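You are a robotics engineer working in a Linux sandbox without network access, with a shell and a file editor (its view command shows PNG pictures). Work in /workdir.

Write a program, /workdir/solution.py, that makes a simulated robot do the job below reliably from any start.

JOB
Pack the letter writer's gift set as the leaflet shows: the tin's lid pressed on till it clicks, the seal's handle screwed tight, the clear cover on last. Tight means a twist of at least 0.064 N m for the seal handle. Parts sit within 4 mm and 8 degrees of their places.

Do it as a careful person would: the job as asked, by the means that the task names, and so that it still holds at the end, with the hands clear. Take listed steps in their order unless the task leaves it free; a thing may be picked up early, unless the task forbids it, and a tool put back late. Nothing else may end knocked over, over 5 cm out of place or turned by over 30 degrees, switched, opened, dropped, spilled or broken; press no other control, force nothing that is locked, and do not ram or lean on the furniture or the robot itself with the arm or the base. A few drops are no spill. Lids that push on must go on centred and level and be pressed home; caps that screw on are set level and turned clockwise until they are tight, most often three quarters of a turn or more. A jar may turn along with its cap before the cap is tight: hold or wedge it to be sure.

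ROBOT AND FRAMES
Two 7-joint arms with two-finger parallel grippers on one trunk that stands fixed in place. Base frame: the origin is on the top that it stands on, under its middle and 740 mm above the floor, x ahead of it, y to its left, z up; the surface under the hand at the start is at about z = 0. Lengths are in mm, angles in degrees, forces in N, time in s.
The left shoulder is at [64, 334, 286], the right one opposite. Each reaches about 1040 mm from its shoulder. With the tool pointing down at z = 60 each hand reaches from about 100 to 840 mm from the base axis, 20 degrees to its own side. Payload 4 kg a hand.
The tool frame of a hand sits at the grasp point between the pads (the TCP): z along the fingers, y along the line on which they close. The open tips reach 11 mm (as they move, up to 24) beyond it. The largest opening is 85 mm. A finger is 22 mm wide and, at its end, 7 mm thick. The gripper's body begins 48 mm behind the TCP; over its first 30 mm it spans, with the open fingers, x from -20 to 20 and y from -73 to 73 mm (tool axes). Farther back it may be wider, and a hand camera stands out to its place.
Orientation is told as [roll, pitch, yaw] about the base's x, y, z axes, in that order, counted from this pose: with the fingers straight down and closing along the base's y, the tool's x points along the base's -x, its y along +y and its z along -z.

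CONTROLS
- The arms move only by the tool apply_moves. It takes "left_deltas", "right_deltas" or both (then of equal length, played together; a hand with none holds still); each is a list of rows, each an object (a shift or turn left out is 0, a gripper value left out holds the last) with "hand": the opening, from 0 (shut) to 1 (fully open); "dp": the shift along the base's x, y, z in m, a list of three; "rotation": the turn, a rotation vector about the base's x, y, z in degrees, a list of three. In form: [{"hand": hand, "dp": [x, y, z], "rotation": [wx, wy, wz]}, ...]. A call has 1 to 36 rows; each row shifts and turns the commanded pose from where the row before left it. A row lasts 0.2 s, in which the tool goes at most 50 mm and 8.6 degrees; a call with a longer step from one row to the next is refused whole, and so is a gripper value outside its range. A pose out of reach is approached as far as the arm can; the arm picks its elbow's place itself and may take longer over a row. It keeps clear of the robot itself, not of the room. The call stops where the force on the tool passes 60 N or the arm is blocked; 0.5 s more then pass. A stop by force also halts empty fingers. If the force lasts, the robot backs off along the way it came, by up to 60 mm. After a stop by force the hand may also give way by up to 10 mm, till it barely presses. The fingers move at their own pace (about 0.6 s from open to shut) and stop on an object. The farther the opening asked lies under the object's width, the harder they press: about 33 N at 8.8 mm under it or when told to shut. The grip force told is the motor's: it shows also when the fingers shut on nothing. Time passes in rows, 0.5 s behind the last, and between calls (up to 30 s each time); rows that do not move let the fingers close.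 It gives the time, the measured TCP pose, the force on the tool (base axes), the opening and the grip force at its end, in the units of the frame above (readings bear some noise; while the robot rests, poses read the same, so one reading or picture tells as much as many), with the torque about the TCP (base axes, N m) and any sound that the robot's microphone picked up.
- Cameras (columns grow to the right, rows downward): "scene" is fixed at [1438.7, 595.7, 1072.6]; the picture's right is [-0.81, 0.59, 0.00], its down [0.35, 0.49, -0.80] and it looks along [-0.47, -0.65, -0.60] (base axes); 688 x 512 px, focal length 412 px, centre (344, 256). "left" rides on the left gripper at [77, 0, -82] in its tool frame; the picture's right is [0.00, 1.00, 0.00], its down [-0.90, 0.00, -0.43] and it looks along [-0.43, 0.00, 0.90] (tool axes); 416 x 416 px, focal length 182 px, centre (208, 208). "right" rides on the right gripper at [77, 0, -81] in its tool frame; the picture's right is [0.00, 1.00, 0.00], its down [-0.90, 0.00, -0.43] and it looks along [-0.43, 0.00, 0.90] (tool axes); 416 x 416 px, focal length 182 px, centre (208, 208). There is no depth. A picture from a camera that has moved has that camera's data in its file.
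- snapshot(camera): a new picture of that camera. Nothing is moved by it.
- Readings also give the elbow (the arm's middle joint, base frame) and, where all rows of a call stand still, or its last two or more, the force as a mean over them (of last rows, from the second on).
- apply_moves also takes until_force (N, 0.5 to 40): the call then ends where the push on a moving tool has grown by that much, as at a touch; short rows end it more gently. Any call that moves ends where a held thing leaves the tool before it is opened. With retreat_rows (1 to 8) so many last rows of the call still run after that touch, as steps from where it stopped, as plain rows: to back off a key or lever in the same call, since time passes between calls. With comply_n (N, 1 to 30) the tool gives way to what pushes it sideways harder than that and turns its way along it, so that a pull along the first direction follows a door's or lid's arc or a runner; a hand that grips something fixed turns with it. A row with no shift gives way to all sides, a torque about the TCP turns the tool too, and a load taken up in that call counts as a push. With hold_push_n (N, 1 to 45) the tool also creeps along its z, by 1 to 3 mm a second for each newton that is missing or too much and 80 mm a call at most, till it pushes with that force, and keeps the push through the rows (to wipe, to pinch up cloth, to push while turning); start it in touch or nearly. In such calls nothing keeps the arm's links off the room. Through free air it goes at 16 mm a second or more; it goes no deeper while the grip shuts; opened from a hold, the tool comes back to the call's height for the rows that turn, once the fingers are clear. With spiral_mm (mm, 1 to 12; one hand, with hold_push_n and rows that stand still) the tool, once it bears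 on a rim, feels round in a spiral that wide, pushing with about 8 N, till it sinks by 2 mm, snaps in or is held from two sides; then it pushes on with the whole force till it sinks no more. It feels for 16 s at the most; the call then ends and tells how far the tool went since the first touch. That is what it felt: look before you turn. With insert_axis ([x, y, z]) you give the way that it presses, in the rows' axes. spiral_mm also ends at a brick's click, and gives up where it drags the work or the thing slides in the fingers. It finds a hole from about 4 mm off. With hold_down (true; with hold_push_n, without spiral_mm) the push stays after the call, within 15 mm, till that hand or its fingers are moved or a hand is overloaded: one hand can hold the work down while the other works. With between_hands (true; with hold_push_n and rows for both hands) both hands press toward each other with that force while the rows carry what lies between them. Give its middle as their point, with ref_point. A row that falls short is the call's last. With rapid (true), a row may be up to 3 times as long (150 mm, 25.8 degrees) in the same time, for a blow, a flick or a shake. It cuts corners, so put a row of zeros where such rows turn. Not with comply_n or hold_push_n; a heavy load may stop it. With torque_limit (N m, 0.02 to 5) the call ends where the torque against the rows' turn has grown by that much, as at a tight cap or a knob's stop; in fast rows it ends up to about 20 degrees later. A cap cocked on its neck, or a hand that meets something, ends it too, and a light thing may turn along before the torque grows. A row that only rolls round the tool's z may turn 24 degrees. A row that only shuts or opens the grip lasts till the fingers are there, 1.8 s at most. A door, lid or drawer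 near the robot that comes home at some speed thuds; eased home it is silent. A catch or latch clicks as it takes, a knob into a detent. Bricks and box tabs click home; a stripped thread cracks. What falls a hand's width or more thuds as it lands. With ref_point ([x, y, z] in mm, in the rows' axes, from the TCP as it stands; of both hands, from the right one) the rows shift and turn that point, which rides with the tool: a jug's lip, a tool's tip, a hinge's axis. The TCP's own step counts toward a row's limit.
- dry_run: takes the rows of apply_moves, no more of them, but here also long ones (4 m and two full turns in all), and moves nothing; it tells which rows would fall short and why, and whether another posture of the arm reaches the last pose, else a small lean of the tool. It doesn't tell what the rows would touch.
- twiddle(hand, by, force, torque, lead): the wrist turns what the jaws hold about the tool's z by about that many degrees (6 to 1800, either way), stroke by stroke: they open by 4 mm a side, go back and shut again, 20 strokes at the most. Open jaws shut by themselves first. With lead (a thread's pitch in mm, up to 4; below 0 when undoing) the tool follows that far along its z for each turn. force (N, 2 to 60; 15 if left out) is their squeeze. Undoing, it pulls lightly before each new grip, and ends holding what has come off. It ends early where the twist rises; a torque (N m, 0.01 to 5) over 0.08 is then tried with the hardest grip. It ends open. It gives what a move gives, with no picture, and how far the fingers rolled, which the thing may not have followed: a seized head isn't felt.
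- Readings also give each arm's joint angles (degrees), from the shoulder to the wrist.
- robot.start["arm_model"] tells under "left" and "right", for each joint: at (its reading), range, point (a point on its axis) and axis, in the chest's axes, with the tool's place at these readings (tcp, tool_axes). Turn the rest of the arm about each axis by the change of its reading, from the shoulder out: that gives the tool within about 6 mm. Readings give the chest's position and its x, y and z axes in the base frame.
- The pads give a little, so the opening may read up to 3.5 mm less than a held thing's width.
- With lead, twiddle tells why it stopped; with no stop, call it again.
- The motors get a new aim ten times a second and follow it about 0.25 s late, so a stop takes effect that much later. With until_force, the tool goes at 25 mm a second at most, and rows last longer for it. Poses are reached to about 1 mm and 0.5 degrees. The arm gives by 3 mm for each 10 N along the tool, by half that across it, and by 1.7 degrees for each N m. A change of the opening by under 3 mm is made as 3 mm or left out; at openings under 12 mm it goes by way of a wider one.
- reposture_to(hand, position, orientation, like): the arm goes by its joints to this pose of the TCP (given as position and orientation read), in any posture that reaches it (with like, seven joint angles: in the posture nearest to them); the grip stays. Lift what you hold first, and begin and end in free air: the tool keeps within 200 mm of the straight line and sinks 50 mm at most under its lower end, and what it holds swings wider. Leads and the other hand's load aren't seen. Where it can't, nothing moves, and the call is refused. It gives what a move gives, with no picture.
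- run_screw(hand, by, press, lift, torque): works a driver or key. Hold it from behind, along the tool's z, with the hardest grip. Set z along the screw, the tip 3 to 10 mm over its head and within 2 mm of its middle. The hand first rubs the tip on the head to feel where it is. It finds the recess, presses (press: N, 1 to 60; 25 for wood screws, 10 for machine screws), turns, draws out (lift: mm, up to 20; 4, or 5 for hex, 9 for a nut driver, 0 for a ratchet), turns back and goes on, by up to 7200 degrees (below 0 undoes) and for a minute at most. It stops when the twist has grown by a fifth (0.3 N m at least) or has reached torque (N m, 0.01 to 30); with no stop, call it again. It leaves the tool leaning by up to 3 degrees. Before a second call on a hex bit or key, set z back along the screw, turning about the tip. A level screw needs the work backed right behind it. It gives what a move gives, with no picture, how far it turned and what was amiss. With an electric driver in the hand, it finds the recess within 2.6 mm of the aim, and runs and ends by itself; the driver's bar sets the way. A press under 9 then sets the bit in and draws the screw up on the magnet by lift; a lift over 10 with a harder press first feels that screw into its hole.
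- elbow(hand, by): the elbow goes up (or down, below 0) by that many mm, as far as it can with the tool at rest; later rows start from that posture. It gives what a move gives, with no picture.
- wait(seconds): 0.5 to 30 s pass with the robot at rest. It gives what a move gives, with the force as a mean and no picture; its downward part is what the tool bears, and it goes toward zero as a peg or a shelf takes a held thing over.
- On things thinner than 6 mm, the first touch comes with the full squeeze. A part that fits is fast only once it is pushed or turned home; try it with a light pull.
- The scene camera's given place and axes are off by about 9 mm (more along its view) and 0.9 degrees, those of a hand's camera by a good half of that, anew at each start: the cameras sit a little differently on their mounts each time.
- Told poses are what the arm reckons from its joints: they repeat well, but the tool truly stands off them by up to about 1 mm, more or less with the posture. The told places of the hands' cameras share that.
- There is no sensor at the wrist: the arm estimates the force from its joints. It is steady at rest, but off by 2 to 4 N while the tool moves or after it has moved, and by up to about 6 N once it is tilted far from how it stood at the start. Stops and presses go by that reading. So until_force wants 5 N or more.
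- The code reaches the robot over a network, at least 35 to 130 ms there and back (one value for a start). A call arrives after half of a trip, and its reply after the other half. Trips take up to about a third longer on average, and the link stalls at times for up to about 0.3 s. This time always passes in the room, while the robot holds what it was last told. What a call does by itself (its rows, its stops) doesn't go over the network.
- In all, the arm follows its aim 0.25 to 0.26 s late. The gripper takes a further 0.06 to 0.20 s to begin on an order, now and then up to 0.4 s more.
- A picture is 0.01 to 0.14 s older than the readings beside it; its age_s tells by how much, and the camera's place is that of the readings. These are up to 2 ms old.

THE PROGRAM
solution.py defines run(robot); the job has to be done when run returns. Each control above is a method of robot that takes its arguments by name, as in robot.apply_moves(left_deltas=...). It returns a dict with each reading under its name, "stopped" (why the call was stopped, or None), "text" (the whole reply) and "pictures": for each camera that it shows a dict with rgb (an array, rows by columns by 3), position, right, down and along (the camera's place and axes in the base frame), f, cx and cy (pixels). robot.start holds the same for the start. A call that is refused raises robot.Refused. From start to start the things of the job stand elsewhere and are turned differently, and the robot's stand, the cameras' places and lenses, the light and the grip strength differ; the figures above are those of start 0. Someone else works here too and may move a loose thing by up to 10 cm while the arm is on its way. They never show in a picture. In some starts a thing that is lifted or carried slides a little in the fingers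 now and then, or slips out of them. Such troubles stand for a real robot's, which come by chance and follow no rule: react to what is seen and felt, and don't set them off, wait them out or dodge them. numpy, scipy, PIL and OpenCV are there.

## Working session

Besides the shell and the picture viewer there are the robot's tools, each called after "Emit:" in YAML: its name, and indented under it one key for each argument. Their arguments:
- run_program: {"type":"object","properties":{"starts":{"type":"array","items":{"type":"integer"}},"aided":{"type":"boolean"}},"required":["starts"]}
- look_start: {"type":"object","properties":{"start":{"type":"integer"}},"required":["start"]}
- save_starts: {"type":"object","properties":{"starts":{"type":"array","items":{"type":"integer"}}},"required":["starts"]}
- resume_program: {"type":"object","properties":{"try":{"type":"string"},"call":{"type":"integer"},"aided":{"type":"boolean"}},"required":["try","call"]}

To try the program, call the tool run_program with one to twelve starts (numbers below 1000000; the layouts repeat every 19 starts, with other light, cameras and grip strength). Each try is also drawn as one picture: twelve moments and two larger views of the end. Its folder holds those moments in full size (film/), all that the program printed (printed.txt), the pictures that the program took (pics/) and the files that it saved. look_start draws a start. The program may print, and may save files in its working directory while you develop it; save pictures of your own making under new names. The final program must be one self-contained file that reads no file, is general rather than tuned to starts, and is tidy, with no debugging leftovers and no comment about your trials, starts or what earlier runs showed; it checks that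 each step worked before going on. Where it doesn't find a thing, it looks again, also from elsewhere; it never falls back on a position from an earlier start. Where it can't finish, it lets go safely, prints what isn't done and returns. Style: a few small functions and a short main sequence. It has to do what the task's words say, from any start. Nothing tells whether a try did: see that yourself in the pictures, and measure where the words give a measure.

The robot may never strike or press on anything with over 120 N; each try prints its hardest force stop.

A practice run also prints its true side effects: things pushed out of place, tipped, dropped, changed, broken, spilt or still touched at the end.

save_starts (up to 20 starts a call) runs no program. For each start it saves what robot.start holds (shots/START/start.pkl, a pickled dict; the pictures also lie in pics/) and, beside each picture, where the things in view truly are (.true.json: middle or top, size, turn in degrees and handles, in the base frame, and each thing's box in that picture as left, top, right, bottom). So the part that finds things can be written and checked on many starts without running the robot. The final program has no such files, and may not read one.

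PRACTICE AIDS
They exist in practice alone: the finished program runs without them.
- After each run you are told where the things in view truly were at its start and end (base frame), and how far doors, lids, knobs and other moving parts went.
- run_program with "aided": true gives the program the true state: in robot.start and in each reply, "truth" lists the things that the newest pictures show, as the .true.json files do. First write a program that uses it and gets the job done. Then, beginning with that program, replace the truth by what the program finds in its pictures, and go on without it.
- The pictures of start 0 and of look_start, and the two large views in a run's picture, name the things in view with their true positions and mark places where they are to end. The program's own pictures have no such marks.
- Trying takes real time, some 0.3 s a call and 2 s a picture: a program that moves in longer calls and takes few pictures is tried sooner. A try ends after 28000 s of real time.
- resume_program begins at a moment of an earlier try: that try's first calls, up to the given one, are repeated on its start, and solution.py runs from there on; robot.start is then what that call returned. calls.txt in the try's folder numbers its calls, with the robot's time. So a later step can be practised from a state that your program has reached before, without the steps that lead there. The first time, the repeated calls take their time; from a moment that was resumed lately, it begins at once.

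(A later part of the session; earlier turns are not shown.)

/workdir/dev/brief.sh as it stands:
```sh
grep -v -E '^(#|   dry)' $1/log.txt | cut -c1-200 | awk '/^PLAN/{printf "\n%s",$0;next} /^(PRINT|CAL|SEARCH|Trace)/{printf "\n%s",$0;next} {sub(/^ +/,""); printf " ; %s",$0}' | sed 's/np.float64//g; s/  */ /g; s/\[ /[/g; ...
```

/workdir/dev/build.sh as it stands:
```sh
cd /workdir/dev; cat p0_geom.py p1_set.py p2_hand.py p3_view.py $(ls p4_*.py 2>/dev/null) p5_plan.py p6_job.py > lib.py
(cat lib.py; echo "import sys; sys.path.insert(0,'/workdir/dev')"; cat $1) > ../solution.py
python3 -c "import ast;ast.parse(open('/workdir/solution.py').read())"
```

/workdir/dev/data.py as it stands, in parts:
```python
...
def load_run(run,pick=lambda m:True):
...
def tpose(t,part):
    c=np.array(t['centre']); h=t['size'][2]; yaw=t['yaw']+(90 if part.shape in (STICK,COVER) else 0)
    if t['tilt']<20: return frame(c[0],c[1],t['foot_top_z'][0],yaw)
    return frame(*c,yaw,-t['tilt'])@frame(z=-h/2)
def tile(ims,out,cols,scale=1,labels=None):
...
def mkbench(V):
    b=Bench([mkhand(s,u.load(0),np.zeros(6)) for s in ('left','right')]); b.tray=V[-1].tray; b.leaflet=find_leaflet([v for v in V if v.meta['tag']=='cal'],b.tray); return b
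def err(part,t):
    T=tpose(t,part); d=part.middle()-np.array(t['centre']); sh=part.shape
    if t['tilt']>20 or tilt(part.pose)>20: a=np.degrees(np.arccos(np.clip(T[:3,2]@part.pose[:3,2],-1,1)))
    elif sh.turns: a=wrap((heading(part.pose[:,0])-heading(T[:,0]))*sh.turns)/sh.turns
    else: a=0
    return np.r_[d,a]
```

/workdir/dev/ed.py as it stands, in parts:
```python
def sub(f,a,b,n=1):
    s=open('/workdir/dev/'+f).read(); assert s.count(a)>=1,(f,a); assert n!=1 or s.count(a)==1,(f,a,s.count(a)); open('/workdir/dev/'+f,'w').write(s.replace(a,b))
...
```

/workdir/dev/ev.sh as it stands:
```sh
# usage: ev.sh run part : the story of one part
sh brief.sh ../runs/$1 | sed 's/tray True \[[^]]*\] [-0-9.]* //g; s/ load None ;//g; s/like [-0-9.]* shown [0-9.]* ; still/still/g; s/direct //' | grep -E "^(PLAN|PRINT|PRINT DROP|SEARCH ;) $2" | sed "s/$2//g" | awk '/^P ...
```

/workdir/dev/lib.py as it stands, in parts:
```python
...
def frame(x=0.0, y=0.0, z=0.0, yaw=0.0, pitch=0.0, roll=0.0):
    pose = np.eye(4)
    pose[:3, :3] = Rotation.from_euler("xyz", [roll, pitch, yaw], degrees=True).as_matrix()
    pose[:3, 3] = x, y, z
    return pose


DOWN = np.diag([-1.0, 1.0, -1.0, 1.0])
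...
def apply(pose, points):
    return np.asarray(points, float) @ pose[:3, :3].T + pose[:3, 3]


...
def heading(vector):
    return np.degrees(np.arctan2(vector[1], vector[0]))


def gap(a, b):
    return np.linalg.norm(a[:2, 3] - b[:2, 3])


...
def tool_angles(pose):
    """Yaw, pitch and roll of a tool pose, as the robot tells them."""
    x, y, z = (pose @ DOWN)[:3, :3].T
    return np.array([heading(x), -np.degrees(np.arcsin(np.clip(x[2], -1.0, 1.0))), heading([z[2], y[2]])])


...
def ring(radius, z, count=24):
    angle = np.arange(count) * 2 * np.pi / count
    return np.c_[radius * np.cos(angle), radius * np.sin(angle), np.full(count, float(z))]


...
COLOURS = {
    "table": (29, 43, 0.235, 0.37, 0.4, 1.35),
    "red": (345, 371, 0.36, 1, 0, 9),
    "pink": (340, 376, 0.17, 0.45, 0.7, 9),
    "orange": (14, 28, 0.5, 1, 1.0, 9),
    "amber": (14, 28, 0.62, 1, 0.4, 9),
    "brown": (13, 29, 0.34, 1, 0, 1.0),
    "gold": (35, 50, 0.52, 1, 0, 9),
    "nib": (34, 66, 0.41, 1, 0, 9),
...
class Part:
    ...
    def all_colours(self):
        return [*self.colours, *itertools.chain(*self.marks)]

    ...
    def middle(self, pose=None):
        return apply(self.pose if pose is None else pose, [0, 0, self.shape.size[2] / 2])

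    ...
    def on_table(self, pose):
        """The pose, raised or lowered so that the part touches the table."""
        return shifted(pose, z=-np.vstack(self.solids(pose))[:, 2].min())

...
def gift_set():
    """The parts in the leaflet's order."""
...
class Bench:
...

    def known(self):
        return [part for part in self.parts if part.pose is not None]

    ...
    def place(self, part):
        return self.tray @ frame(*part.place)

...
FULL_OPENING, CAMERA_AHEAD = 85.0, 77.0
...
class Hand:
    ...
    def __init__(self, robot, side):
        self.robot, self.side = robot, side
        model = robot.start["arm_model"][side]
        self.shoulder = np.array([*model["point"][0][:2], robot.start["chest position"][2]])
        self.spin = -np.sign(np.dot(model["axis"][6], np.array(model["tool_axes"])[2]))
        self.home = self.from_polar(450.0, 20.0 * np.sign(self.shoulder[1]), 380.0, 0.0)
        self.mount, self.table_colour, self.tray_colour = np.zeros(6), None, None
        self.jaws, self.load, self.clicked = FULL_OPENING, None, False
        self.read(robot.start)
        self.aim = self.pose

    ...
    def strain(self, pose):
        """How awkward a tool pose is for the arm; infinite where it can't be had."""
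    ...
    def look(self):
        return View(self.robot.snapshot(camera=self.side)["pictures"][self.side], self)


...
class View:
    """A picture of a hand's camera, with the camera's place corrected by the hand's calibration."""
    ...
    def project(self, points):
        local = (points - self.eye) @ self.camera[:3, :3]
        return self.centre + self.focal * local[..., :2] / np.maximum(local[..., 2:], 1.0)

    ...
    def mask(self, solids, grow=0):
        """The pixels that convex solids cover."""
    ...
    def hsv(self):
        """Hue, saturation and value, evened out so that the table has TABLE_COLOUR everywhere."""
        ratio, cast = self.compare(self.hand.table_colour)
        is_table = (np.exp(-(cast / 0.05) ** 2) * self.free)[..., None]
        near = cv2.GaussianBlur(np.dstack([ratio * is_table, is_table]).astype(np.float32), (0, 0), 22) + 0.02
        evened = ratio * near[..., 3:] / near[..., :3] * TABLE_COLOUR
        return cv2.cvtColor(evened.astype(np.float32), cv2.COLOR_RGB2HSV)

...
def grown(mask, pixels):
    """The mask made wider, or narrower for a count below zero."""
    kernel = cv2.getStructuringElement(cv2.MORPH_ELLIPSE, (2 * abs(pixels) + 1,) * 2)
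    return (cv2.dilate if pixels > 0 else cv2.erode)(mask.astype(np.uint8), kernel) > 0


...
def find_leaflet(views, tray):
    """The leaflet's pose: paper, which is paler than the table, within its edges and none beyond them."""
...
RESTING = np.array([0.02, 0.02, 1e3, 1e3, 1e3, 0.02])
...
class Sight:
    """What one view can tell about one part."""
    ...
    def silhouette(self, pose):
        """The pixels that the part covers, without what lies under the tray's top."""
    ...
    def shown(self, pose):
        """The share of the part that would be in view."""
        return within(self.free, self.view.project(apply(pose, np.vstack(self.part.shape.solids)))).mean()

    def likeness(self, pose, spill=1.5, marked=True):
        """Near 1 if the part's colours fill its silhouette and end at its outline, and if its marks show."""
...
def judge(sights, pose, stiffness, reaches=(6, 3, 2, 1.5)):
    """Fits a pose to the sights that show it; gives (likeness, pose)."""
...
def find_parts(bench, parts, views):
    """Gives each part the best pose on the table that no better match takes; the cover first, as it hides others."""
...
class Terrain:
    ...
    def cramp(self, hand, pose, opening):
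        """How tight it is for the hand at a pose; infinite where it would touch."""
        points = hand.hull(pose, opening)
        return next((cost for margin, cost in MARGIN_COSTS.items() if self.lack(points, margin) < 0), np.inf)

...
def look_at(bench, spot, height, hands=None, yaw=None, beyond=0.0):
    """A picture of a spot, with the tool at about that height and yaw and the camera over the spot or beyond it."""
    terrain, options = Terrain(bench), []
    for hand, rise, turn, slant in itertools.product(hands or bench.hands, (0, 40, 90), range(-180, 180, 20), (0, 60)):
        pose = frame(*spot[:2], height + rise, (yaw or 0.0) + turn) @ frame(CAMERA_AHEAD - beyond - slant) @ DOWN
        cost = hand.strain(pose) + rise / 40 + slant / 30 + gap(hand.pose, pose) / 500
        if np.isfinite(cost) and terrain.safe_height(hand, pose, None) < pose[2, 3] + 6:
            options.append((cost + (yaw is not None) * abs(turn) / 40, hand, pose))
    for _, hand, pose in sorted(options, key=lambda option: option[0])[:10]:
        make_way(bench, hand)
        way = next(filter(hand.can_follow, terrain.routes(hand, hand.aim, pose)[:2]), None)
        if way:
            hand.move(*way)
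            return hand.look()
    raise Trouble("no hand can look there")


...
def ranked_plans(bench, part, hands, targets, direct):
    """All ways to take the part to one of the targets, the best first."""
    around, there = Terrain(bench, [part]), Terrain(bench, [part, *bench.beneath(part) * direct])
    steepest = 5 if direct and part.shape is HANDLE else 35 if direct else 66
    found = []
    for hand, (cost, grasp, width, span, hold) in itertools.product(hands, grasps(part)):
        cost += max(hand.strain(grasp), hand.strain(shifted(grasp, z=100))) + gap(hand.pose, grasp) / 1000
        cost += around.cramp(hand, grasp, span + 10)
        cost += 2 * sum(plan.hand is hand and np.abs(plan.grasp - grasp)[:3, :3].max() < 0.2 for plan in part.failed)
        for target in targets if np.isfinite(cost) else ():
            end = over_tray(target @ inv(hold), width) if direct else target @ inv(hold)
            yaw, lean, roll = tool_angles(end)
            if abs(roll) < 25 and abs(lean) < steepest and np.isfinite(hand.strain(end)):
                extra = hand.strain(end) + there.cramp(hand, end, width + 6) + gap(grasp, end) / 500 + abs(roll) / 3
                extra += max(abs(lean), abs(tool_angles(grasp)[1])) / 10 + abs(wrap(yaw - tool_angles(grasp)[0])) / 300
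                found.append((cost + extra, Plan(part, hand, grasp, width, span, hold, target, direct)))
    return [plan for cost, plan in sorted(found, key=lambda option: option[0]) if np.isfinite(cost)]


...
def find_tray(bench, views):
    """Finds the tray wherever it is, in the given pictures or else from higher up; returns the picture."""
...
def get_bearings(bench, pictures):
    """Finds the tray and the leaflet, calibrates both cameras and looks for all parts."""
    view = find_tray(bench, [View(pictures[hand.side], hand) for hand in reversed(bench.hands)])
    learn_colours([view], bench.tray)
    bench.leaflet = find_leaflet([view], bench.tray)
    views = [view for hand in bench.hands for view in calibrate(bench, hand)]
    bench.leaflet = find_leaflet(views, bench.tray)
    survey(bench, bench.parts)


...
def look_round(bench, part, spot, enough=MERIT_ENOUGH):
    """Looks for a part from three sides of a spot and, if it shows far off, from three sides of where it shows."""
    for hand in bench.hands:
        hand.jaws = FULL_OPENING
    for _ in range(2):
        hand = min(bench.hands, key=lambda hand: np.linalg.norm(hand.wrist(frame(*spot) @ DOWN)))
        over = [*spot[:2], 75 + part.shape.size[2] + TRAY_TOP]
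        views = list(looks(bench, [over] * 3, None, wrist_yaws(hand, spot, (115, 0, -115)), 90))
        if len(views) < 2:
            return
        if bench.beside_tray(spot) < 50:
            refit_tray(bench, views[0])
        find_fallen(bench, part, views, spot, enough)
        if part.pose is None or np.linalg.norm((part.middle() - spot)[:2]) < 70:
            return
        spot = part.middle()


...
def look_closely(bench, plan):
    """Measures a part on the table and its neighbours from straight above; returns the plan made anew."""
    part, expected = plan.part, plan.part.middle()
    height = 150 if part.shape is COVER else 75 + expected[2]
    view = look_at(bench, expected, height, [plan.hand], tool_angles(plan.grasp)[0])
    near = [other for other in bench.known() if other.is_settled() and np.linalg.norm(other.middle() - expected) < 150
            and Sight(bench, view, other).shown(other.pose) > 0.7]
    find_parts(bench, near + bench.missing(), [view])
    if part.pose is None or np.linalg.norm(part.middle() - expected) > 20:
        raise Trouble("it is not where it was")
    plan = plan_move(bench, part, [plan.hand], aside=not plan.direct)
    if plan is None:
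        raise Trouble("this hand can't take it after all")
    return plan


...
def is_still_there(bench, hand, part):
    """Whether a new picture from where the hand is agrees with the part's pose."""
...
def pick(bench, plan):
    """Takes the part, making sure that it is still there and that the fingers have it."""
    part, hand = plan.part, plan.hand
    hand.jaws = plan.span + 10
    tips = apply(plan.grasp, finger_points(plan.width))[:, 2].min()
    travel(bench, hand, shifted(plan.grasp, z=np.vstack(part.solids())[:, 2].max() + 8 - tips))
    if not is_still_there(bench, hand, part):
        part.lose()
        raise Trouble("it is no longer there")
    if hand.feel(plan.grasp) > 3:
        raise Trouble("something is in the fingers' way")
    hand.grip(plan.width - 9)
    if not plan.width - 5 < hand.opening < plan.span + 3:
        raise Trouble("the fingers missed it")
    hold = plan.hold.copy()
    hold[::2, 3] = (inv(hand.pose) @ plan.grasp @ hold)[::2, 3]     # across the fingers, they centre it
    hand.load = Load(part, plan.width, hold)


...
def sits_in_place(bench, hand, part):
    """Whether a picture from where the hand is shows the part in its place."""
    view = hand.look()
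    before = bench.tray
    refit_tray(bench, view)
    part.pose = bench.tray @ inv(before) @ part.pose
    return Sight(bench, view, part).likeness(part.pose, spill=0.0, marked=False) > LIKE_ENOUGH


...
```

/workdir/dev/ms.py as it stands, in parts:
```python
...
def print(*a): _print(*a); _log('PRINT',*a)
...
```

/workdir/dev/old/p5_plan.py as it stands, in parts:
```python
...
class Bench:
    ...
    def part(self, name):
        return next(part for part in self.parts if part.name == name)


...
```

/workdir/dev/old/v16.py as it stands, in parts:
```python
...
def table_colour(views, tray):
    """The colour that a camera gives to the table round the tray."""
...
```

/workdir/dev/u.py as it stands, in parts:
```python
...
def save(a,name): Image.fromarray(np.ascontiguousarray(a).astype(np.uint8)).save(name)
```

```bash
cd /workdir/dev; cmp lib.py ../solution.py && echo same; for r in ../runs/036_*; do echo == $r; grep -A17 -m3 -E "^(CAL|SEARCH)" $r/log.txt | grep -E "^(CAL|SEARCH|     [a-z])" | head -20; done; sh ev.sh 036_start1047 "yellow tape roll"; sh ev.sh 036_start127 "black ink bottle"
```

```text
same
== ../runs/036_start1037
CAL left [ 1.05  3.21 -9.38  0.17  0.1   0.2 ] [ 438.47 -127.52] 45.0 0
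CAL right [ 3.28 -1.84 -0.27  0.51  0.47  0.01] [ 438.64 -127.25] 44.96 0
SEARCH 
     red wax stick ([0.8, 0.2, -0.5, -0.5], 0) 
     gold wax stick ([-0.5, 0.5, -0.5, 0.4], 0) 
     purple wax stick ([0.3, 1.0, -0.5, -0.0], 0) 
     white wax stick ([0.4, -0.6, -0.5, 0.2], 0) 
     blue ink bottle ([-0.4, 0.7, -0.0, 0.6], 0) 
     green ink bottle ([0.4, 0.2, 0.0, 0.5], 0) 
     black ink bottle ([0.3, -0.3, -0.0, -8.0], 0) 
     orange ink bottle ([-0.1, 1.2, 0.0, 0.7], 0) 
     nib tin ([0.2, -0.5, -0.0, 0.0], 0) 
     seal die ([0.5, 0.6, 0.0, -1.5], 0) 
     tin lid ([0.3, 1.1, 0.0, 0.0], 0) 
     seal handle ([0.4, 0.3, -0.4, 0.0], 84) 
     teal tape roll ([1.2, -0.6, -0.5, 0.0], 0) 
     pink tape roll ([0.1, 0.3, -0.5, 0.0], 0) 
     yellow tape roll ([0.1, 0.0, -0.5, 0.0], 0) 
     clear cover ([0.0, -0.1, -0.5, 0.2], 0)
== ../runs/036_start1047
CAL left [ 5.55 -0.39 -8.08  0.03  0.17 -0.57] [ 438.84 -125.92] 44.97 0
CAL right [ 0.78  2.25  1.1   0.16 -0.32 -0.49] [ 439.6  -126.96] 44.91 0
SEARCH 
     red wax stick ([1.2, 0.7, -0.5, -0.0], 0) 
     gold wax stick ([1.2, 0.9, -0.5, -0.2], 0) 
     purple wax stick ([1.1, 1.6, -0.5, -0.3], 0) 
     white wax stick ([1.4, 0.9, -0.5, -0.1], 0) 
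     blue ink bottle ([0.7, 0.9, -0.0, -0.2], 0) 
     green ink bottle ([1.6, 1.2, -0.0, 1.0], 0) 
     black ink bottle ([0.8, 1.2, 0.0, -0.4], 0) 
     orange ink bottle ([1.6, 0.4, -0.0, 1.1], 0) 
     nib tin None 
     seal die ([1.1, 0.0, 0.0, 0.6], 0) 
     tin lid ([1.7, 0.9, -0.0, 0.0], 0) 
     seal handle ([1.3, 0.0, -0.4, 0.0], 84) 
     teal tape roll ([1.3, -0.2, -0.5, 0.0], 0) 
     pink tape roll ([0.6, 0.6, -0.5, 0.0], 0) 
     yellow tape roll ([1.4, -0.1, -0.5, 0.0], 0) 
     clear cover ([0.6, 0.7, -0.5, 0.0], 0)
== ../runs/036_start127
CAL left [ 4.41  1.89  6.48 -0.23  0.07  0.36] [419.77  -1.09] -0.19 0
CAL right [-3.95 -0.29  2.66 -0.12 -0.35  0.32] [420.56  -0.49] 0.02 0
SEARCH 
     red wax stick ([-1.6, -2.2, -0.5, 0.3], 0) 
     gold wax stick ([-0.5, -1.1, -0.5, -0.6], 0) 
     purple wax stick ([0.8, -1.8, -0.5, 0.2], 0) 
     white wax stick ([1.0, -0.5, -0.5, 0.0], 0) 
     blue ink bottle ([-0.0, -1.6, -0.0, -1.2], 0) 
     green ink bottle ([0.3, -0.1, 0.0, 0.8], 0) 
     black ink bottle ([0.3, -0.6, -0.0, -2.8], 0) 
     orange ink bottle ([0.8, -0.8, 0.0, 1.4], 0) 
     nib tin ([1.3, -1.1, -0.0, 0.0], 0) 
     seal die ([0.1, -1.4, 0.0, -0.3], 0) 
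     tin lid ([0.7, -0.8, 0.0, 0.0], 0) 
     seal handle ([0.1, -0.7, -0.4, 0.0], 84) 
     teal tape roll None 
     pink tape roll None 
     yellow tape roll None 
     clear cover ([0.4, -0.3, -0.5, -0.1], 0)
PLAN  right w 42 42 True [-145. -0. 0.] [598.9 -97.2 25.4]
PRINT : it is not where it was
SEARCH ;  ROUND 3 [599.0,-97.0,8.0] ([1.0,0.1,-0.5,0.0],0) ('true',[130.0,-92.0,8.0],0,'fit tilt',0) True
PLAN  right w 42 42 True [-179. -0. 0.] [599. -96.9 25.4]
PRINT : it is not where it was
SEARCH ;  ROUND 3 [599.0,-97.0,8.0] ([1.5,0.0,-0.5,0.0],0) ('true',[130.0,-92.0,8.0],0,'fit tilt',0) True
PLAN  right w 42 42 True [-122. -0. 0.] [599.5 -97. 25.4]
PRINT : it is not where it was
SEARCH ;  ROUND 3 [600.0,-97.0,8.0] ([1.2,-0.2,-0.5,0.0],0) ('true',[130.0,-92.0,8.0],0,'fit tilt',0) True
PLAN  right w 42 42 True [150. -0. 0.] [599.2 -97.2 25.4]
PRINT : it is not where it was
SEARCH ;  ROUND 3 [599.0,-97.0,8.0] ([1.5,-0.0,-0.5,0.0],0) ('true',[130.0,-92.0,8.0],0,'fit tilt',0) True
PLAN  right w 42 42 True [-85. -0. 0.] [599.5 -97. 25.4]
  close ([1.2,-0.4,-0.5,0.0],0) ; still True ([1.2,-0.4,-0.5,0.0],0) ; felt [0.6 0.1 0.2] ; hold [-0.1 -0. 25.4] ; load ([0.8,0.1,-0.3,0.0],0) ; felt [-0.6 -0.1 1. ] ; felt [0.6 0.1 3.1] ; like 0.91 shown 0.6 ; SITS  True ([-0.2,0.6,-0.5,0.0],0)
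PLAN  right w 30 30 True [-66. -0. 0.] [336.3 178.4 38.8]
  close ([1.0,-0.8,-0.0,-0.1],0) ; still True ([1.0,-0.8,-0.0,-0.1],0) ; felt [0.6 0.1 -0.2] ; hold [0.3 -0. 38.7] ; load ([0.2,-0.8,0.0,-0.2],0) ; felt [-0.2 -0. -0.2] ; felt [-0.1 0.1 3.2] ; like 0.37 shown 0.8 ; SITS  False ([0.3,-1.1,0.0,-0.0],0)
PRINT : it does not sit in its place ; load None
SEARCH ;  ROUND 3 [375.0,-4.0,35.0] ([0.2,-1.0,-0.0,0.3],0) ('true',[-45.0,-2.0,35.0],0,'fit tilt',0) False
PLAN  right w 30 30 False [-90. -0. 0.] [375.2 -4. 50.8] ; still False ([0.2,-1.0,-0.0,0.3],0)
PRINT : it is no longer there ; load None
SEARCH ;  ROUND 3 [375.0,-4.0,35.0] ([0.3,-0.9,0.0,-0.1],0) ('true',[-45.0,-3.0,35.0],0,'fit tilt',0) False
PLAN  left w 30 30 False [90. -0. 0.] [375.3 -3.9 50.8] ; still True ([0.3,-0.9,0.0,-0.1],0) ; felt [-0.1 0.3 -0.5] ; hold [0.2 0. 38.3] ; felt [0.9 -0.4 4.1]
SEARCH ;  ROUND 3 [570.0,-1.0,23.0] ([0.6,-1.5,-0.0,-0.1],0) ('true',[151.0,1.0,23.0],0,'fit tilt',0) True
PLAN  left w 30 30 True [90. -0. 0.] [571.6 -1.5 38.8]
  close ([-0.2,-1.6,-0.0,-0.3],0) ; still True ([-0.2,-1.6,-0.0,-0.3],0) ; felt [-0. 0.2 -0.1] ; hold [0.3 -0. 39.4] ; load ([-0.8,-1.4,0.1,-0.3],1) ; felt [-0.2 -0.4 -0.2] ; felt [0.1 0.2 3.3] ; like 0.8 shown 1.0 ; SITS  True ([-1.2,-0.8,0.0,-0.2],0)
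```

```bash
cd /workdir/dev; cat > t61.py <<'E'
from data import *
import sys
run=sys.argv[1]
V=load_run(run,lambda m:m['tag'] in('cal','survey','close','round')); b=mkbench(V)
print('leaflet',b.leaflet[:3,3].round(),round(heading(b.leaflet[:,0])), {v.hand.side:(v.hand.table_colour.round().tolist(),v.hand.tray_colour.round().tolist()) for v in V})
tr=dict(V[0].meta['truth']); 
for v in V[:24]: tr={**v.meta['truth'],**tr}
ims=[];lab=[]
for p in b.parts:
    if not any(w in p.name for w in sys.argv[2].split(',')): continue
    P=tpose(tr[p.name],p); P=p.on_table(P); n=0
    for v in V:
        t=v.meta['truth'].get(p.name)
        if v.meta['tag']=='cal' or t and np.linalg.norm(np.subtract(t['centre'],tr[p.name]['centre']))>3: continue
        s=Sight(b,v,p)
        if s.shown(P)>0.6 and n<int(sys.argv[3]):
            n+=1
            x,y=map(int,v.project(p.middle(P))); r=32
            pad=lambda a:np.pad(a,[(r,r),(r,r)]+[(0,0)]*(a.ndim-2))[y:y+2*r,x:x+2*r]
            m=s.silhouette(P); e=np.dstack([s.evidence*255]*3); e[m&~grown(m,-1)]=[255,0,0]; e[~s.free]*=[.3,.3,1]
            top=v.mask([apply(P,ring(20,15))])&~v.mask([apply(P,ring(17.5,15))])
            ims+=[pad(v.rgb),pad(e)]; lab+=[f'{v.k}{v.hand.side[0]} {v.meta["tag"]}',f'{s.likeness(P):.2f} {judge([s],P,RESTING)[0]:.2f}']
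            print(p.name,v.k,v.hand.side,np.median(v.rgb[top],0).round(),np.median(v.hsv[top],0).round(2))
tile(ims,'a.png',8,2.5,lab)
E
python3 t61.py 036_start127 roll 6
```

```text
leaflet [278. -20.   0.] 2 {'left': ([178.0, 163.0, 143.0], [239.0, 228.0, 205.0]), 'right': ([254.0, 254.0, 247.0], [254.0, 254.0, 254.0])}
teal tape roll 8 right [164. 247. 246.] [134.89   0.24   0.88]
teal tape roll 9 right [166. 245. 243.] [131.1    0.23   0.87]
teal tape roll 14 right [126. 250. 250.] [159.18   0.42   0.96]
teal tape roll 15 right [180. 248. 247.] [119.99   0.19   0.89]
teal tape roll 21 left [107. 178. 177.] [164.08   0.35   0.99]
teal tape roll 35 right [168. 252. 252.] [134.96   0.25   0.9 ]
pink tape roll 8 right [254. 254. 253.] [35.76  0.27  1.01]
pink tape roll 9 right [254. 253. 252.] [35.72  0.28  1.01]
pink tape roll 14 right [254. 254. 253.] [35.13  0.27  1.01]
pink tape roll 15 right [254. 253. 253.] [35.96  0.28  1.01]
pink tape roll 23 right [254. 253. 250.] [35.52  0.28  1.02]
pink tape roll 69 right [254. 253. 253.] [35.6   0.27  1.02]
yellow tape roll 8 right [253. 253. 187.] [45.45  0.46  1.  ]
yellow tape roll 13 right [253. 253. 162.] [47.2   0.52  1.01]
yellow tape roll 14 right [253. 253. 210.] [43.38  0.39  1.01]
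yellow tape roll 23 right [253. 252. 206.] [43.34  0.4   1.02]
yellow tape roll 101 right [253. 253. 191.] [45.25  0.45  1.01]
yellow tape roll 102 right [244. 240. 194.] [40.22  0.36  0.96]
```

View /workdir/pics/a.png

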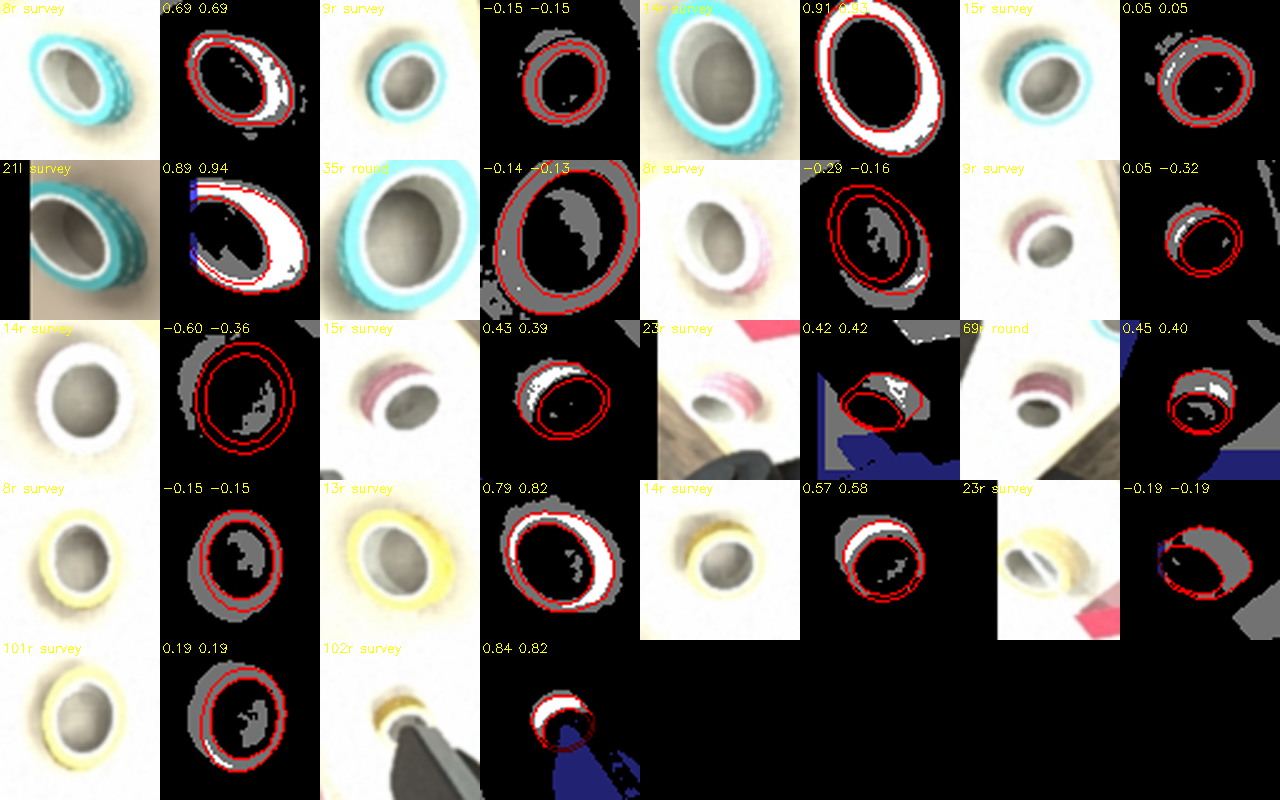

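```bash
cd /workdir/dev; sed -i 's/if v.meta\[.tag.\]==.cal. or t and/if v.meta["tag"]=="cal" or len(sys.argv)>4 and v.meta["tag"]!=sys.argv[4] or t and/' t61.py; python3 t61.py 036_start1047 yellow 8 close; cp ../pics/a.png ../pics/b.png; python3 t61.py 036_start1047 "nib,pink" 8; python3 - <<'E'
from PIL import Image
a,b=Image.open('/workdir/pics/a.png'),Image.open('/workdir/pics/b.png'); c=Image.new('RGB',(a.width,a.height+b.height)); c.paste(b,(0,0)); c.paste(a,(0,b.height)); c.save('/workdir/pics/a.png')
E
python3 t61.py 036_start1037 xxx 1 2>/dev/null | head -1
```

```text
leaflet [ 369. -234.    0.] 43 {'left': ([142.0, 131.0, 114.0], [200.0, 191.0, 172.0]), 'right': ([216.0, 199.0, 175.0], [254.0, 254.0, 253.0])}
yellow tape roll 99 left [217. 186.  94.] [42.66  0.61  1.5 ]
yellow tape roll 105 right [250. 221. 112.] [45.54  0.59  1.35]
yellow tape roll 109 right [253. 248. 130.] [53.51  0.54  1.25]
yellow tape roll 113 right [253. 252. 129.] [55.49  0.54  1.21]
yellow tape roll 117 right [254. 247. 115.] [53.83  0.59  1.28]
yellow tape roll 121 right [254. 253. 123.] [56.    0.57  1.24]
yellow tape roll 125 right [253. 250. 118.] [54.77  0.58  1.28]
yellow tape roll 129 right [253. 227. 104.] [47.65  0.62  1.32]
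leaflet [ 369. -234.    0.] 43 {'left': ([142.0, 131.0, 114.0], [200.0, 191.0, 172.0]), 'right': ([216.0, 199.0, 175.0], [254.0, 254.0, 253.0])}
nib tin 9 right [208. 204. 200.] [37.68  0.16  0.93]
nib tin 10 right [171. 162. 149.] [36.94  0.21  0.86]
nib tin 11 right [228. 222. 216.] [38.92  0.17  0.98]
nib tin 12 right [193. 188. 177.] [37.77  0.19  1.01]
nib tin 13 right [189. 181. 169.] [36.89  0.2   0.96]
nib tin 14 right [197. 185. 181.] [37.38  0.17  0.93]
nib tin 15 right [175. 166. 158.] [36.21  0.19  0.86]
nib tin 18 right [155. 147. 139.] [36.68  0.21  0.79]
pink tape roll 8 right [250. 221. 228.] [17.98  0.2   1.14]
pink tape roll 9 right [253. 232. 246.] [16.53  0.14  1.15]
pink tape roll 10 right [248. 211. 220.] [13.14  0.23  1.22]
pink tape roll 13 right [250. 203. 216.] [10.06  0.23  1.23]
pink tape roll 14 right [253. 223. 240.] [9.94 0.16 1.2 ]
pink tape roll 19 right [253. 229. 251.] [4.09 0.13 1.23]
pink tape roll 20 right [250. 212. 223.] [11.21  0.21  1.17]
pink tape roll 24 left [201. 149. 157.] [4.55 0.31 1.35]
leaflet [ 298. -142.    0.] 42 {'left': ([202.0, 184.0, 161.0], [255.0, 254.0, 241.0]), 'right': ([131.0, 119.0, 104.0], [184.0, 174.0, 158.0])}
```

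View /workdir/pics/a.png

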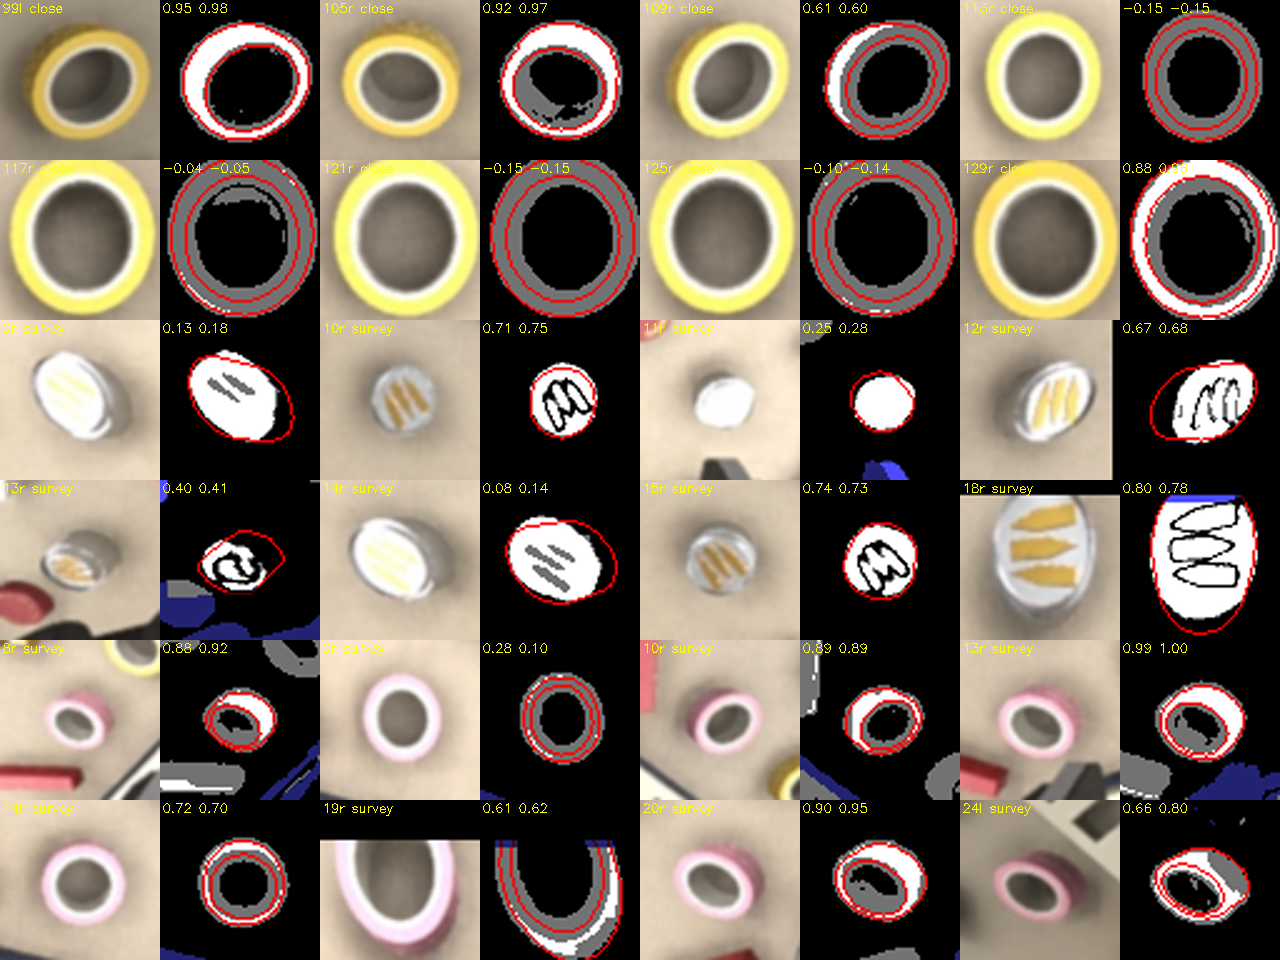

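```bash
cd /workdir/dev; cat ed.py; python3 - <<'E'
import glob,numpy as np
from PIL import Image
R=[]
for f in glob.glob('/workdir/shots/*/pics/000_[lr]*t.png')+glob.glob('/workdir/runs/028_start127/pics/000_[lr]*t.png'):
    a=np.array(Image.open(f).convert('RGB')); R.append((np.percentile(a,70),np.median(a[:300]),f.split('/')[3]+f.split('_')[-1][0]))
print(sorted(R)[-8:])
E
```

```text
def sub(f,a,b,n=1):
    s=open('/workdir/dev/'+f).read(); assert s.count(a)>=1,(f,a); assert n!=1 or s.count(a)==1,(f,a,s.count(a)); open('/workdir/dev/'+f,'w').write(s.replace(a,b))
def func(f,name,new,end=None):
    import re
    s=open('/workdir/dev/'+f).read(); m=re.search(r'^( *)def '+name+r'\(',s,re.M); ind=m.group(1)
    e=re.compile(r'\n+(?= {0,%d}\S)'%len(ind)).search(s,s.index('\n',m.start())+1)
    j=e.start() if e else len(s.rstrip('\n'))
    open('/workdir/dev/'+f,'w').write(s[:m.start()]+new.strip('\n')+s[j:])
[(np.float64(186.0), np.float64(173.0), '1099r'), (np.float64(186.0), np.float64(175.0), '1118r'), (np.float64(187.0), np.float64(171.0), '1013r'), (np.float64(188.0), np.float64(174.0), '1133l'), (np.float64(191.0), np.float64(183.0), '5r'), (np.float64(196.0), np.float64(176.0), '1037l'), (np.float64(207.0), np.float64(193.0), '1047r'), (np.float64(254.0), np.float64(253.0), '028_start127r')]
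```

```bash
cd /workdir/dev; cp lib.py lib_old.py; python3 - <<'E'
from ed import *
sub('p1_set.py','"pink": (340, 376, 0.17, 0.45, 0.7, 9)','"pink": (335, 378, 0.13, 0.45, 0.7, 9)')
sub('p1_set.py','"gold": (35, 50, 0.52, 1, 0, 9)','"gold": (35, 60, 0.52, 1, 0, 9)')
sub('p1_set.py','''    def known(self):
''','''    def watchers(self):
        """The hands whose cameras can tell the parts' colours; both, if neither can."""
        return [hand for hand in self.hands if not hand.overexposed] or self.hands

    def known(self):
''')
sub('p2_hand.py','''        self.jaws, self.load, self.clicked = FULL_OPENING, None, False
''','''        self.overexposed = np.percentile(robot.start["pictures"][side]["rgb"], 70) > 212
        self.jaws, self.load, self.clicked = FULL_OPENING, None, False
''')
sub('p5_plan.py','''    for hand, rise, turn, slant in itertools.product(hands or bench.hands, (0, 40, 90), range(-180, 180, 20), (0, 60)):
        pose = frame(*spot[:2], height + rise, (yaw or 0.0) + turn) @ frame(CAMERA_AHEAD - beyond - slant) @ DOWN
        cost = hand.strain(pose) + rise / 40 + slant / 30 + gap(hand.pose, pose) / 500
''','''    leans = (0,) if hands or len(bench.watchers()) > 1 else (0, 35)     # a lone camera has to see farther
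    for hand, rise, turn, slant, lean in itertools.product(hands or bench.watchers(), (0, 40, 90),
                                                           range(-180, 180, 20), (0, 60), leans):
        outlook = frame(*spot[:2], 0, (yaw or 0.0) + turn, lean)
        pose = outlook @ frame(CAMERA_AHEAD - beyond - slant, 0, height + rise) @ DOWN
        cost = hand.strain(pose) + rise / 40 + slant / 30 + lean / 10 + gap(hand.pose, pose) / 500
''')
sub('p5_plan.py','''        cost += around.cramp(hand, grasp, span + 10)
''','''        cost += around.cramp(hand, grasp, span + 10) + 8 * hand.overexposed
''')
sub('p6_job.py','''    view = find_tray(bench, [View(pictures[hand.side], hand) for hand in reversed(bench.hands)])
''','''    right = bench.hands[1]
    view = find_tray(bench, [] if right.overexposed else [View(pictures["right"], right)])
''')
sub('p6_job.py','''    bench.leaflet = find_leaflet(views, bench.tray)
''','''    bench.leaflet = find_leaflet([view for view in views if view.hand in bench.watchers()], bench.tray)
''')
sub('p6_job.py','hand = min(bench.hands, key=','hand = min(bench.watchers(), key=')
sub('p6_job.py','''    view = look_at(bench, expected, height, [plan.hand], tool_angles(plan.grasp)[0])
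''','''    view = look_at(bench, expected, height, None if plan.hand.overexposed else [plan.hand], tool_angles(plan.grasp)[0])
''')
sub('p6_job.py','''    if not is_still_there(bench, hand, part):
''','''    if not hand.overexposed and not is_still_there(bench, hand, part):
''')
sub('p6_job.py','''    """Whether a picture from where the hand is shows the part in its place."""
    view = hand.look()
''','''    """Whether a picture, if possible from where the hand is, shows the part in its place."""
    view = hand.look() if hand in bench.watchers() else look_at(bench, part.middle(), 100 + part.middle()[2])
''')
E
sh build.sh main.py; awk 'length>120{print FILENAME": "FNR}' lib.py
cat > t62.py <<'E'
# old against new colour ranges: likeness and fit error at the true pose, and false finds, on logged pictures
from data import *
import lib,lib_old,sys
new=dict(lib.COLOURS); old=lib_old.COLOURS
for run in sys.argv[1:]:
    V=load_run(run,lambda m:m['tag'] in('cal','survey')); b=mkbench(V); S=[v for v in V if v.meta['tag']=='survey'][:5]
    tr={}
    for v in V[:13]: tr.update(v.meta['truth'])
    out=[]
    for C in (old,new):
        lib.COLOURS.update(C); b.parts=gift_set(); find_parts(b,b.parts,S)
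        e={p.name:(np.inf if p.pose is None else np.linalg.norm(err(p,tr[p.name])[:2])) for p in b.parts if p.name in tr}
        L={p.name:judge([Sight(b,v,p) for v in S],p.pose,RESTING)[0] for p in b.parts if p.pose is not None and {'gold','pink'}&set(p.all_colours())}
        out.append(f"worst {max(e,key=e.get)[:9]} {max(e.values()):.1f} like "+' '.join(f'{x:.2f}' for x in L.values()))
    print(run,*out,sep=' | ',flush=True)
E
time python3 t62.py 036_start1047 036_start1037 023_start12 023_start14 023_start4 023_start7 026_start107 021_start18 021_start2 021_start6 017_start15 015_start13 015_start16 014_start1 014_start10 014_start3 014_start5 014_start9
```

```text
036_start1047 | worst white wax inf like 0.97 0.76 0.86 0.71 0.76 | worst white wax inf like 0.97 0.79 0.86 0.87 0.77
036_start1037 | worst teal tape 1.4 like 0.98 0.95 0.91 0.97 0.94 0.93 | worst teal tape 1.4 like 0.98 0.95 0.91 0.96 0.94 0.92
023_start12 | worst orange in 2.3 like 0.97 0.96 0.94 0.95 0.95 0.90 | worst orange in 2.3 like 0.97 0.96 0.94 0.94 0.95 0.89
023_start14 | worst blue ink  1.4 like 0.98 0.97 0.94 0.83 0.97 0.96 | worst blue ink  1.4 like 0.98 0.97 0.94 0.83 0.97 0.96
023_start4 | worst gold wax  2.5 like 0.94 0.94 0.88 0.90 0.90 0.92 | worst gold wax  2.5 like 0.94 0.94 0.88 0.90 0.90 0.91
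023_start7 | worst white wax 1.9 like 0.98 0.93 0.90 0.95 0.90 0.92 | worst white wax 1.9 like 0.98 0.93 0.90 0.95 0.90 0.92
026_start107 | worst tin lid 2.0 like 0.97 0.89 0.88 0.97 0.87 0.89 | worst tin lid 2.0 like 0.97 0.89 0.88 0.97 0.87 0.88
021_start18 | worst blue ink  2.2 like 0.95 0.96 0.93 0.94 0.85 0.93 | worst blue ink  2.2 like 0.95 0.96 0.93 0.94 0.85 0.93
021_start2 | worst purple wa 1.7 like 0.99 0.90 0.89 0.99 0.89 0.88 | worst purple wa 1.7 like 0.99 0.90 0.89 0.99 0.89 0.88
021_start6 | worst red wax s 1.9 like 0.99 0.86 0.88 0.92 0.95 0.92 | worst red wax s 1.9 like 0.99 0.86 0.88 0.91 0.95 0.92
017_start15 | worst yellow ta 1.6 like 0.99 0.90 0.92 0.96 0.92 0.89 | worst yellow ta 1.6 like 0.99 0.90 0.92 0.96 0.92 0.88
015_start13 | worst red wax s 3.8 like 0.85 0.89 0.93 0.94 0.90 0.90 | worst red wax s 3.8 like 0.85 0.89 0.93 0.95 0.90 0.90
015_start16 | worst teal tape 1.5 like 0.99 0.87 0.93 0.98 0.84 0.89 | worst teal tape 1.5 like 0.99 0.87 0.93 0.99 0.84 0.88
014_start1 | worst teal tape 1.2 like 0.98 0.99 0.95 0.89 0.92 0.96 | worst teal tape 1.2 like 0.98 0.99 0.95 0.88 0.92 0.95
014_start10 | worst blue ink  1.8 like 0.85 0.95 0.95 1.00 0.91 0.88 | worst blue ink  1.8 like 0.85 0.95 0.95 0.99 0.91 0.88
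014_start3 | worst white wax 2.0 like 0.94 0.95 0.90 0.97 0.90 0.85 | worst white wax 2.0 like 0.94 0.95 0.90 0.97 0.90 0.84
014_start5 | worst nib tin inf like 0.98 0.84 0.93 0.95 0.88 0.90 | worst nib tin inf like 0.98 0.84 0.93 0.96 0.88 0.90
014_start9 | worst white wax 1.7 like 0.94 0.95 0.91 0.94 0.96 0.94 | worst white wax 1.7 like 0.94 0.95 0.91 0.94 0.96 0.93
real	7m0.433s
user	6m47.642s
sys	0m3.659s
```

Emit:
run_program:
  starts: [127]
  aided: true

```text
start 127: the program ran to its end; ended at 716 s after 519 calls; force stops 0; side effects: none; picture: runs/037_start127/film.png
truly, at the start (base frame, mm): small blue ink bottle middle [564.0, 245.0, 23.0], turned 51.0 degrees; small green ink bottle middle [225.0, 251.0, 23.0], turned -150.0 degrees; small black ink bottle middle [336.0, 179.0, 23.0], turned 117.0 degrees; small orange ink bottle middle [396.0, 334.0, 23.0], turned -24.0 degrees; red wax stick middle [647.0, 170.0, 8.0], turned -128.0 degrees; gold wax stick middle [503.0, 164.0, 8.0], turned 75.0 degrees; purple wax stick middle [585.0, 372.0, 8.0], turned 133.0 degrees; white wax stick middle [396.0, 419.0, 8.0], turned 119.0 degrees; teal tape roll middle [625.0, -85.0, 8.0], turned 122.0 degrees; pink tape roll middle [631.0, -187.0, 8.0], turned -101.0 degrees; yellow tape roll middle [570.0, -297.0, 8.0], turned 33.0 degrees; nib tin middle [439.0, 233.0, 11.0], turned 64.0 degrees; seal die middle [572.0, 127.0, 12.0], turned 45.0 degrees; clear cover middle [416.0, -288.0, 46.0], turned 92.0 degrees; tin lid middle [315.0, 446.0, 5.0], turned -62.0 degrees; seal handle middle [347.0, 279.0, 12.0], turned -157.0 degrees
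truly, at the end (base frame, mm): small blue ink bottle middle [376.0, -87.0, 35.0], turned -1.0 degrees; small green ink bottle middle [377.0, -43.0, 35.0], turned 179.0 degrees; small black ink bottle middle [378.0, -3.0, 35.0], turned -1.0 degrees; small orange ink bottle middle [377.0, 39.0, 35.0], turned -91.0 degrees; red wax stick middle [450.0, -98.0, 20.0], turned -92.0 degrees; gold wax stick middle [452.0, -69.0, 20.0], turned 89.0 degrees; purple wax stick middle [452.0, -41.0, 20.0], turned 89.0 degrees; white wax stick middle [452.0, -11.0, 20.0], turned 88.0 degrees; teal tape roll middle [460.0, 84.0, 28.0], turned 117.0 degrees; pink tape roll middle [460.0, 85.0, 43.0], turned -109.0 degrees; yellow tape roll middle [460.0, 84.0, 58.0], turned 30.0 degrees; nib tin middle [380.0, 87.0, 23.0], turned 33.0 degrees; seal die middle [453.0, 28.0, 24.0], turned -4.0 degrees; clear cover middle [423.0, 0.0, 54.0], turned 89.0 degrees; tin lid middle [380.0, 87.0, 33.0], turned -125.0 degrees; seal handle middle [453.0, 28.0, 49.0], turned -138.0 degrees
green ink bottle: it does not go in
black ink bottle: it is not where it was
The gift set is packed.
```

```bash
cd /workdir/dev; r=$(ls -d ../runs/*start127 | tail -1); echo $r; sh brief.sh $r | sed 's/tray True \[[^]]*\] [-0-9.]* //g; s/ load None ;//g' | cut -c1-420 | tail -12; grep -c elbow $r/log.txt
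```

```text
../runs/037_start127
PLAN seal handle left w 24 24 direct False [-157. -42. 0.] [367.4 286.4 27.3] ; close ([0.8,-0.9,-0.4,0.0],84) ; like 0.92 shown 1.0 ; still True ([0.8,-0.9,-0.4,0.0],84) ; felt [-0.1 -0.7 0. ] ; hold [-18.9 0. 40.8] ; felt [-0. 0.4 4.6]
PLAN seal handle left w 24 24 direct True [165. -0. 0.] [390.2 178.5 44.2]
PLAN seal handle left w 24 24 direct True [152. -0. 0.] [390.4 178.2 44.2] ; close ([0.4,-1.8,-0.5,0.0],0) ; like 0.92 shown 1.0 ; still True ([0.4,-1.8,-0.5,0.0],0) ; felt [0.1 -0.4 0.4] ; hold [-0.4 -0. 44.7] ; load ([0.5,-1.3,-0.1,0.0],1) ; felt [-0.1 -0.1 0.1] ; felt [0.5 0.3 3. ] ; like 0.89 shown 0.92 ; SITS seal handle True ([-0.3,-1.1,-0.5,0.0],0)
PLAN teal tape roll left w 42 42 direct True [124. -0. 0.] [624.7 -86.2 25.4]
PLAN teal tape roll left w 42 42 direct True [124. -0. 0.] [624.9 -86.5 25.4] ; close ([-0.1,-1.5,-0.5,0.0],0) ; like 0.98 shown 1.0 ; still True ([-0.1,-1.5,-0.5,0.0],0) ; felt [-0. -0.2 -0.4] ; hold [-0.2 -0. 26. ] ; load ([0.1,-1.1,-0.4,0.0],0) ; felt [-0.6 0.2 0.4] ; felt [0.6 0.1 2.1] ; like 0.92 shown 0.58 ; SITS teal tape roll True ([-0.3,-1.3,-0.5,0.0],0)
PLAN pink tape roll left w 42 42 direct True [128. 15. -0.] [627.1 -184.4 27.5]
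PLAN pink tape roll left w 42 42 direct True [127. 15. 0.] [627.6 -184.7 27.5] ; close ([-0.3,-1.9,-0.5,0.0],0) ; like 1.0 shown 1.0 ; still True ([-0.3,-1.9,-0.5,0.0],0) ; felt [0.1 -0.1 -0.3] ; hold [-2.2 -0. 27.9] ; load ([0.6,-1.3,0.2,0.0],1) ; felt [-0.2 0.1 -0.3] ; felt [0.6 0.5 3.3] ; like 0.99 shown 0.69 ; SITS pink tape roll True ([-0.3,-1.2,-0.5,0.0],0)
PLAN yellow tape roll right w 42 42 direct True [-150. -0. 0.] [570.1 -298.5 25.4]
PLAN yellow tape roll right w 42 42 direct True [-148. -0. 0.] [569.9 -298.1 25.4] ; close ([-0.1,-1.1,-0.5,0.0],0) ; felt [-0.5 0.1 0.2] ; hold [0.3 0. 25.7] ; load ([-1.0,-0.3,0.2,0.0],0) ; felt [0.1 -0. -0.2] ; felt [-0.8 -0.5 4.4] ; like 0.93 shown 1.0 ; SITS yellow tape roll True ([-0.5,-0.8,-0.5,0.0],0)
PLAN clear cover left w 26 36 direct True [122. 15. 0.] [412.8 -283.5 98.1]
PLAN clear cover left w 26 36 direct True [122. 15. -0.] [412.3 -284.5 98.1] ; close ([-0.7,-1.3,-0.5,-0.3],0) ; like 0.93 shown 0.96 ; still True ([-0.7,-1.3,-0.5,-0.3],0) ; felt [-0.5 -0.4 -0.3] ; hold [-20. 0. 95.8] ; load ([-0.3,-1.4,-0.1,-0.1],0) ; felt [-0.2 0.9 -0.5] ; felt [0.2 -1.1 2.8] ; like 0.96 shown 0.95 ; SITS clear cover True ([-0.7,0.2,-0.5,-0.3],0)
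PRINT The gift set is packed.
7
```

```bash
cd /workdir/dev; cat > burn.py <<'E'

_BURN='right'
def _burn(rep,gain):
    p=rep.get('pictures',{}).get(_BURN)
    if p is not None: p['rgb']=np.clip(np.asarray(p['rgb'],float)*gain,0,255).astype(np.uint8)
    return rep
class _Burnt:
    def __init__(s,r):
        s.r=r; s.Refused=r.Refused; s.start=r.start; s.gain=285/np.percentile(r.start['pictures'][_BURN]['rgb'],70); _burn(s.start,s.gain)
    def __getattr__(s,n):
        f=getattr(s.r,n); return lambda **k:_burn(f(**k),s.gain)
_run2=run
def run(robot): _run2(_Burnt(robot))
E
cat main.py burn.py > ms.py; sh build.sh ms.py
```

```text
(no output)
```

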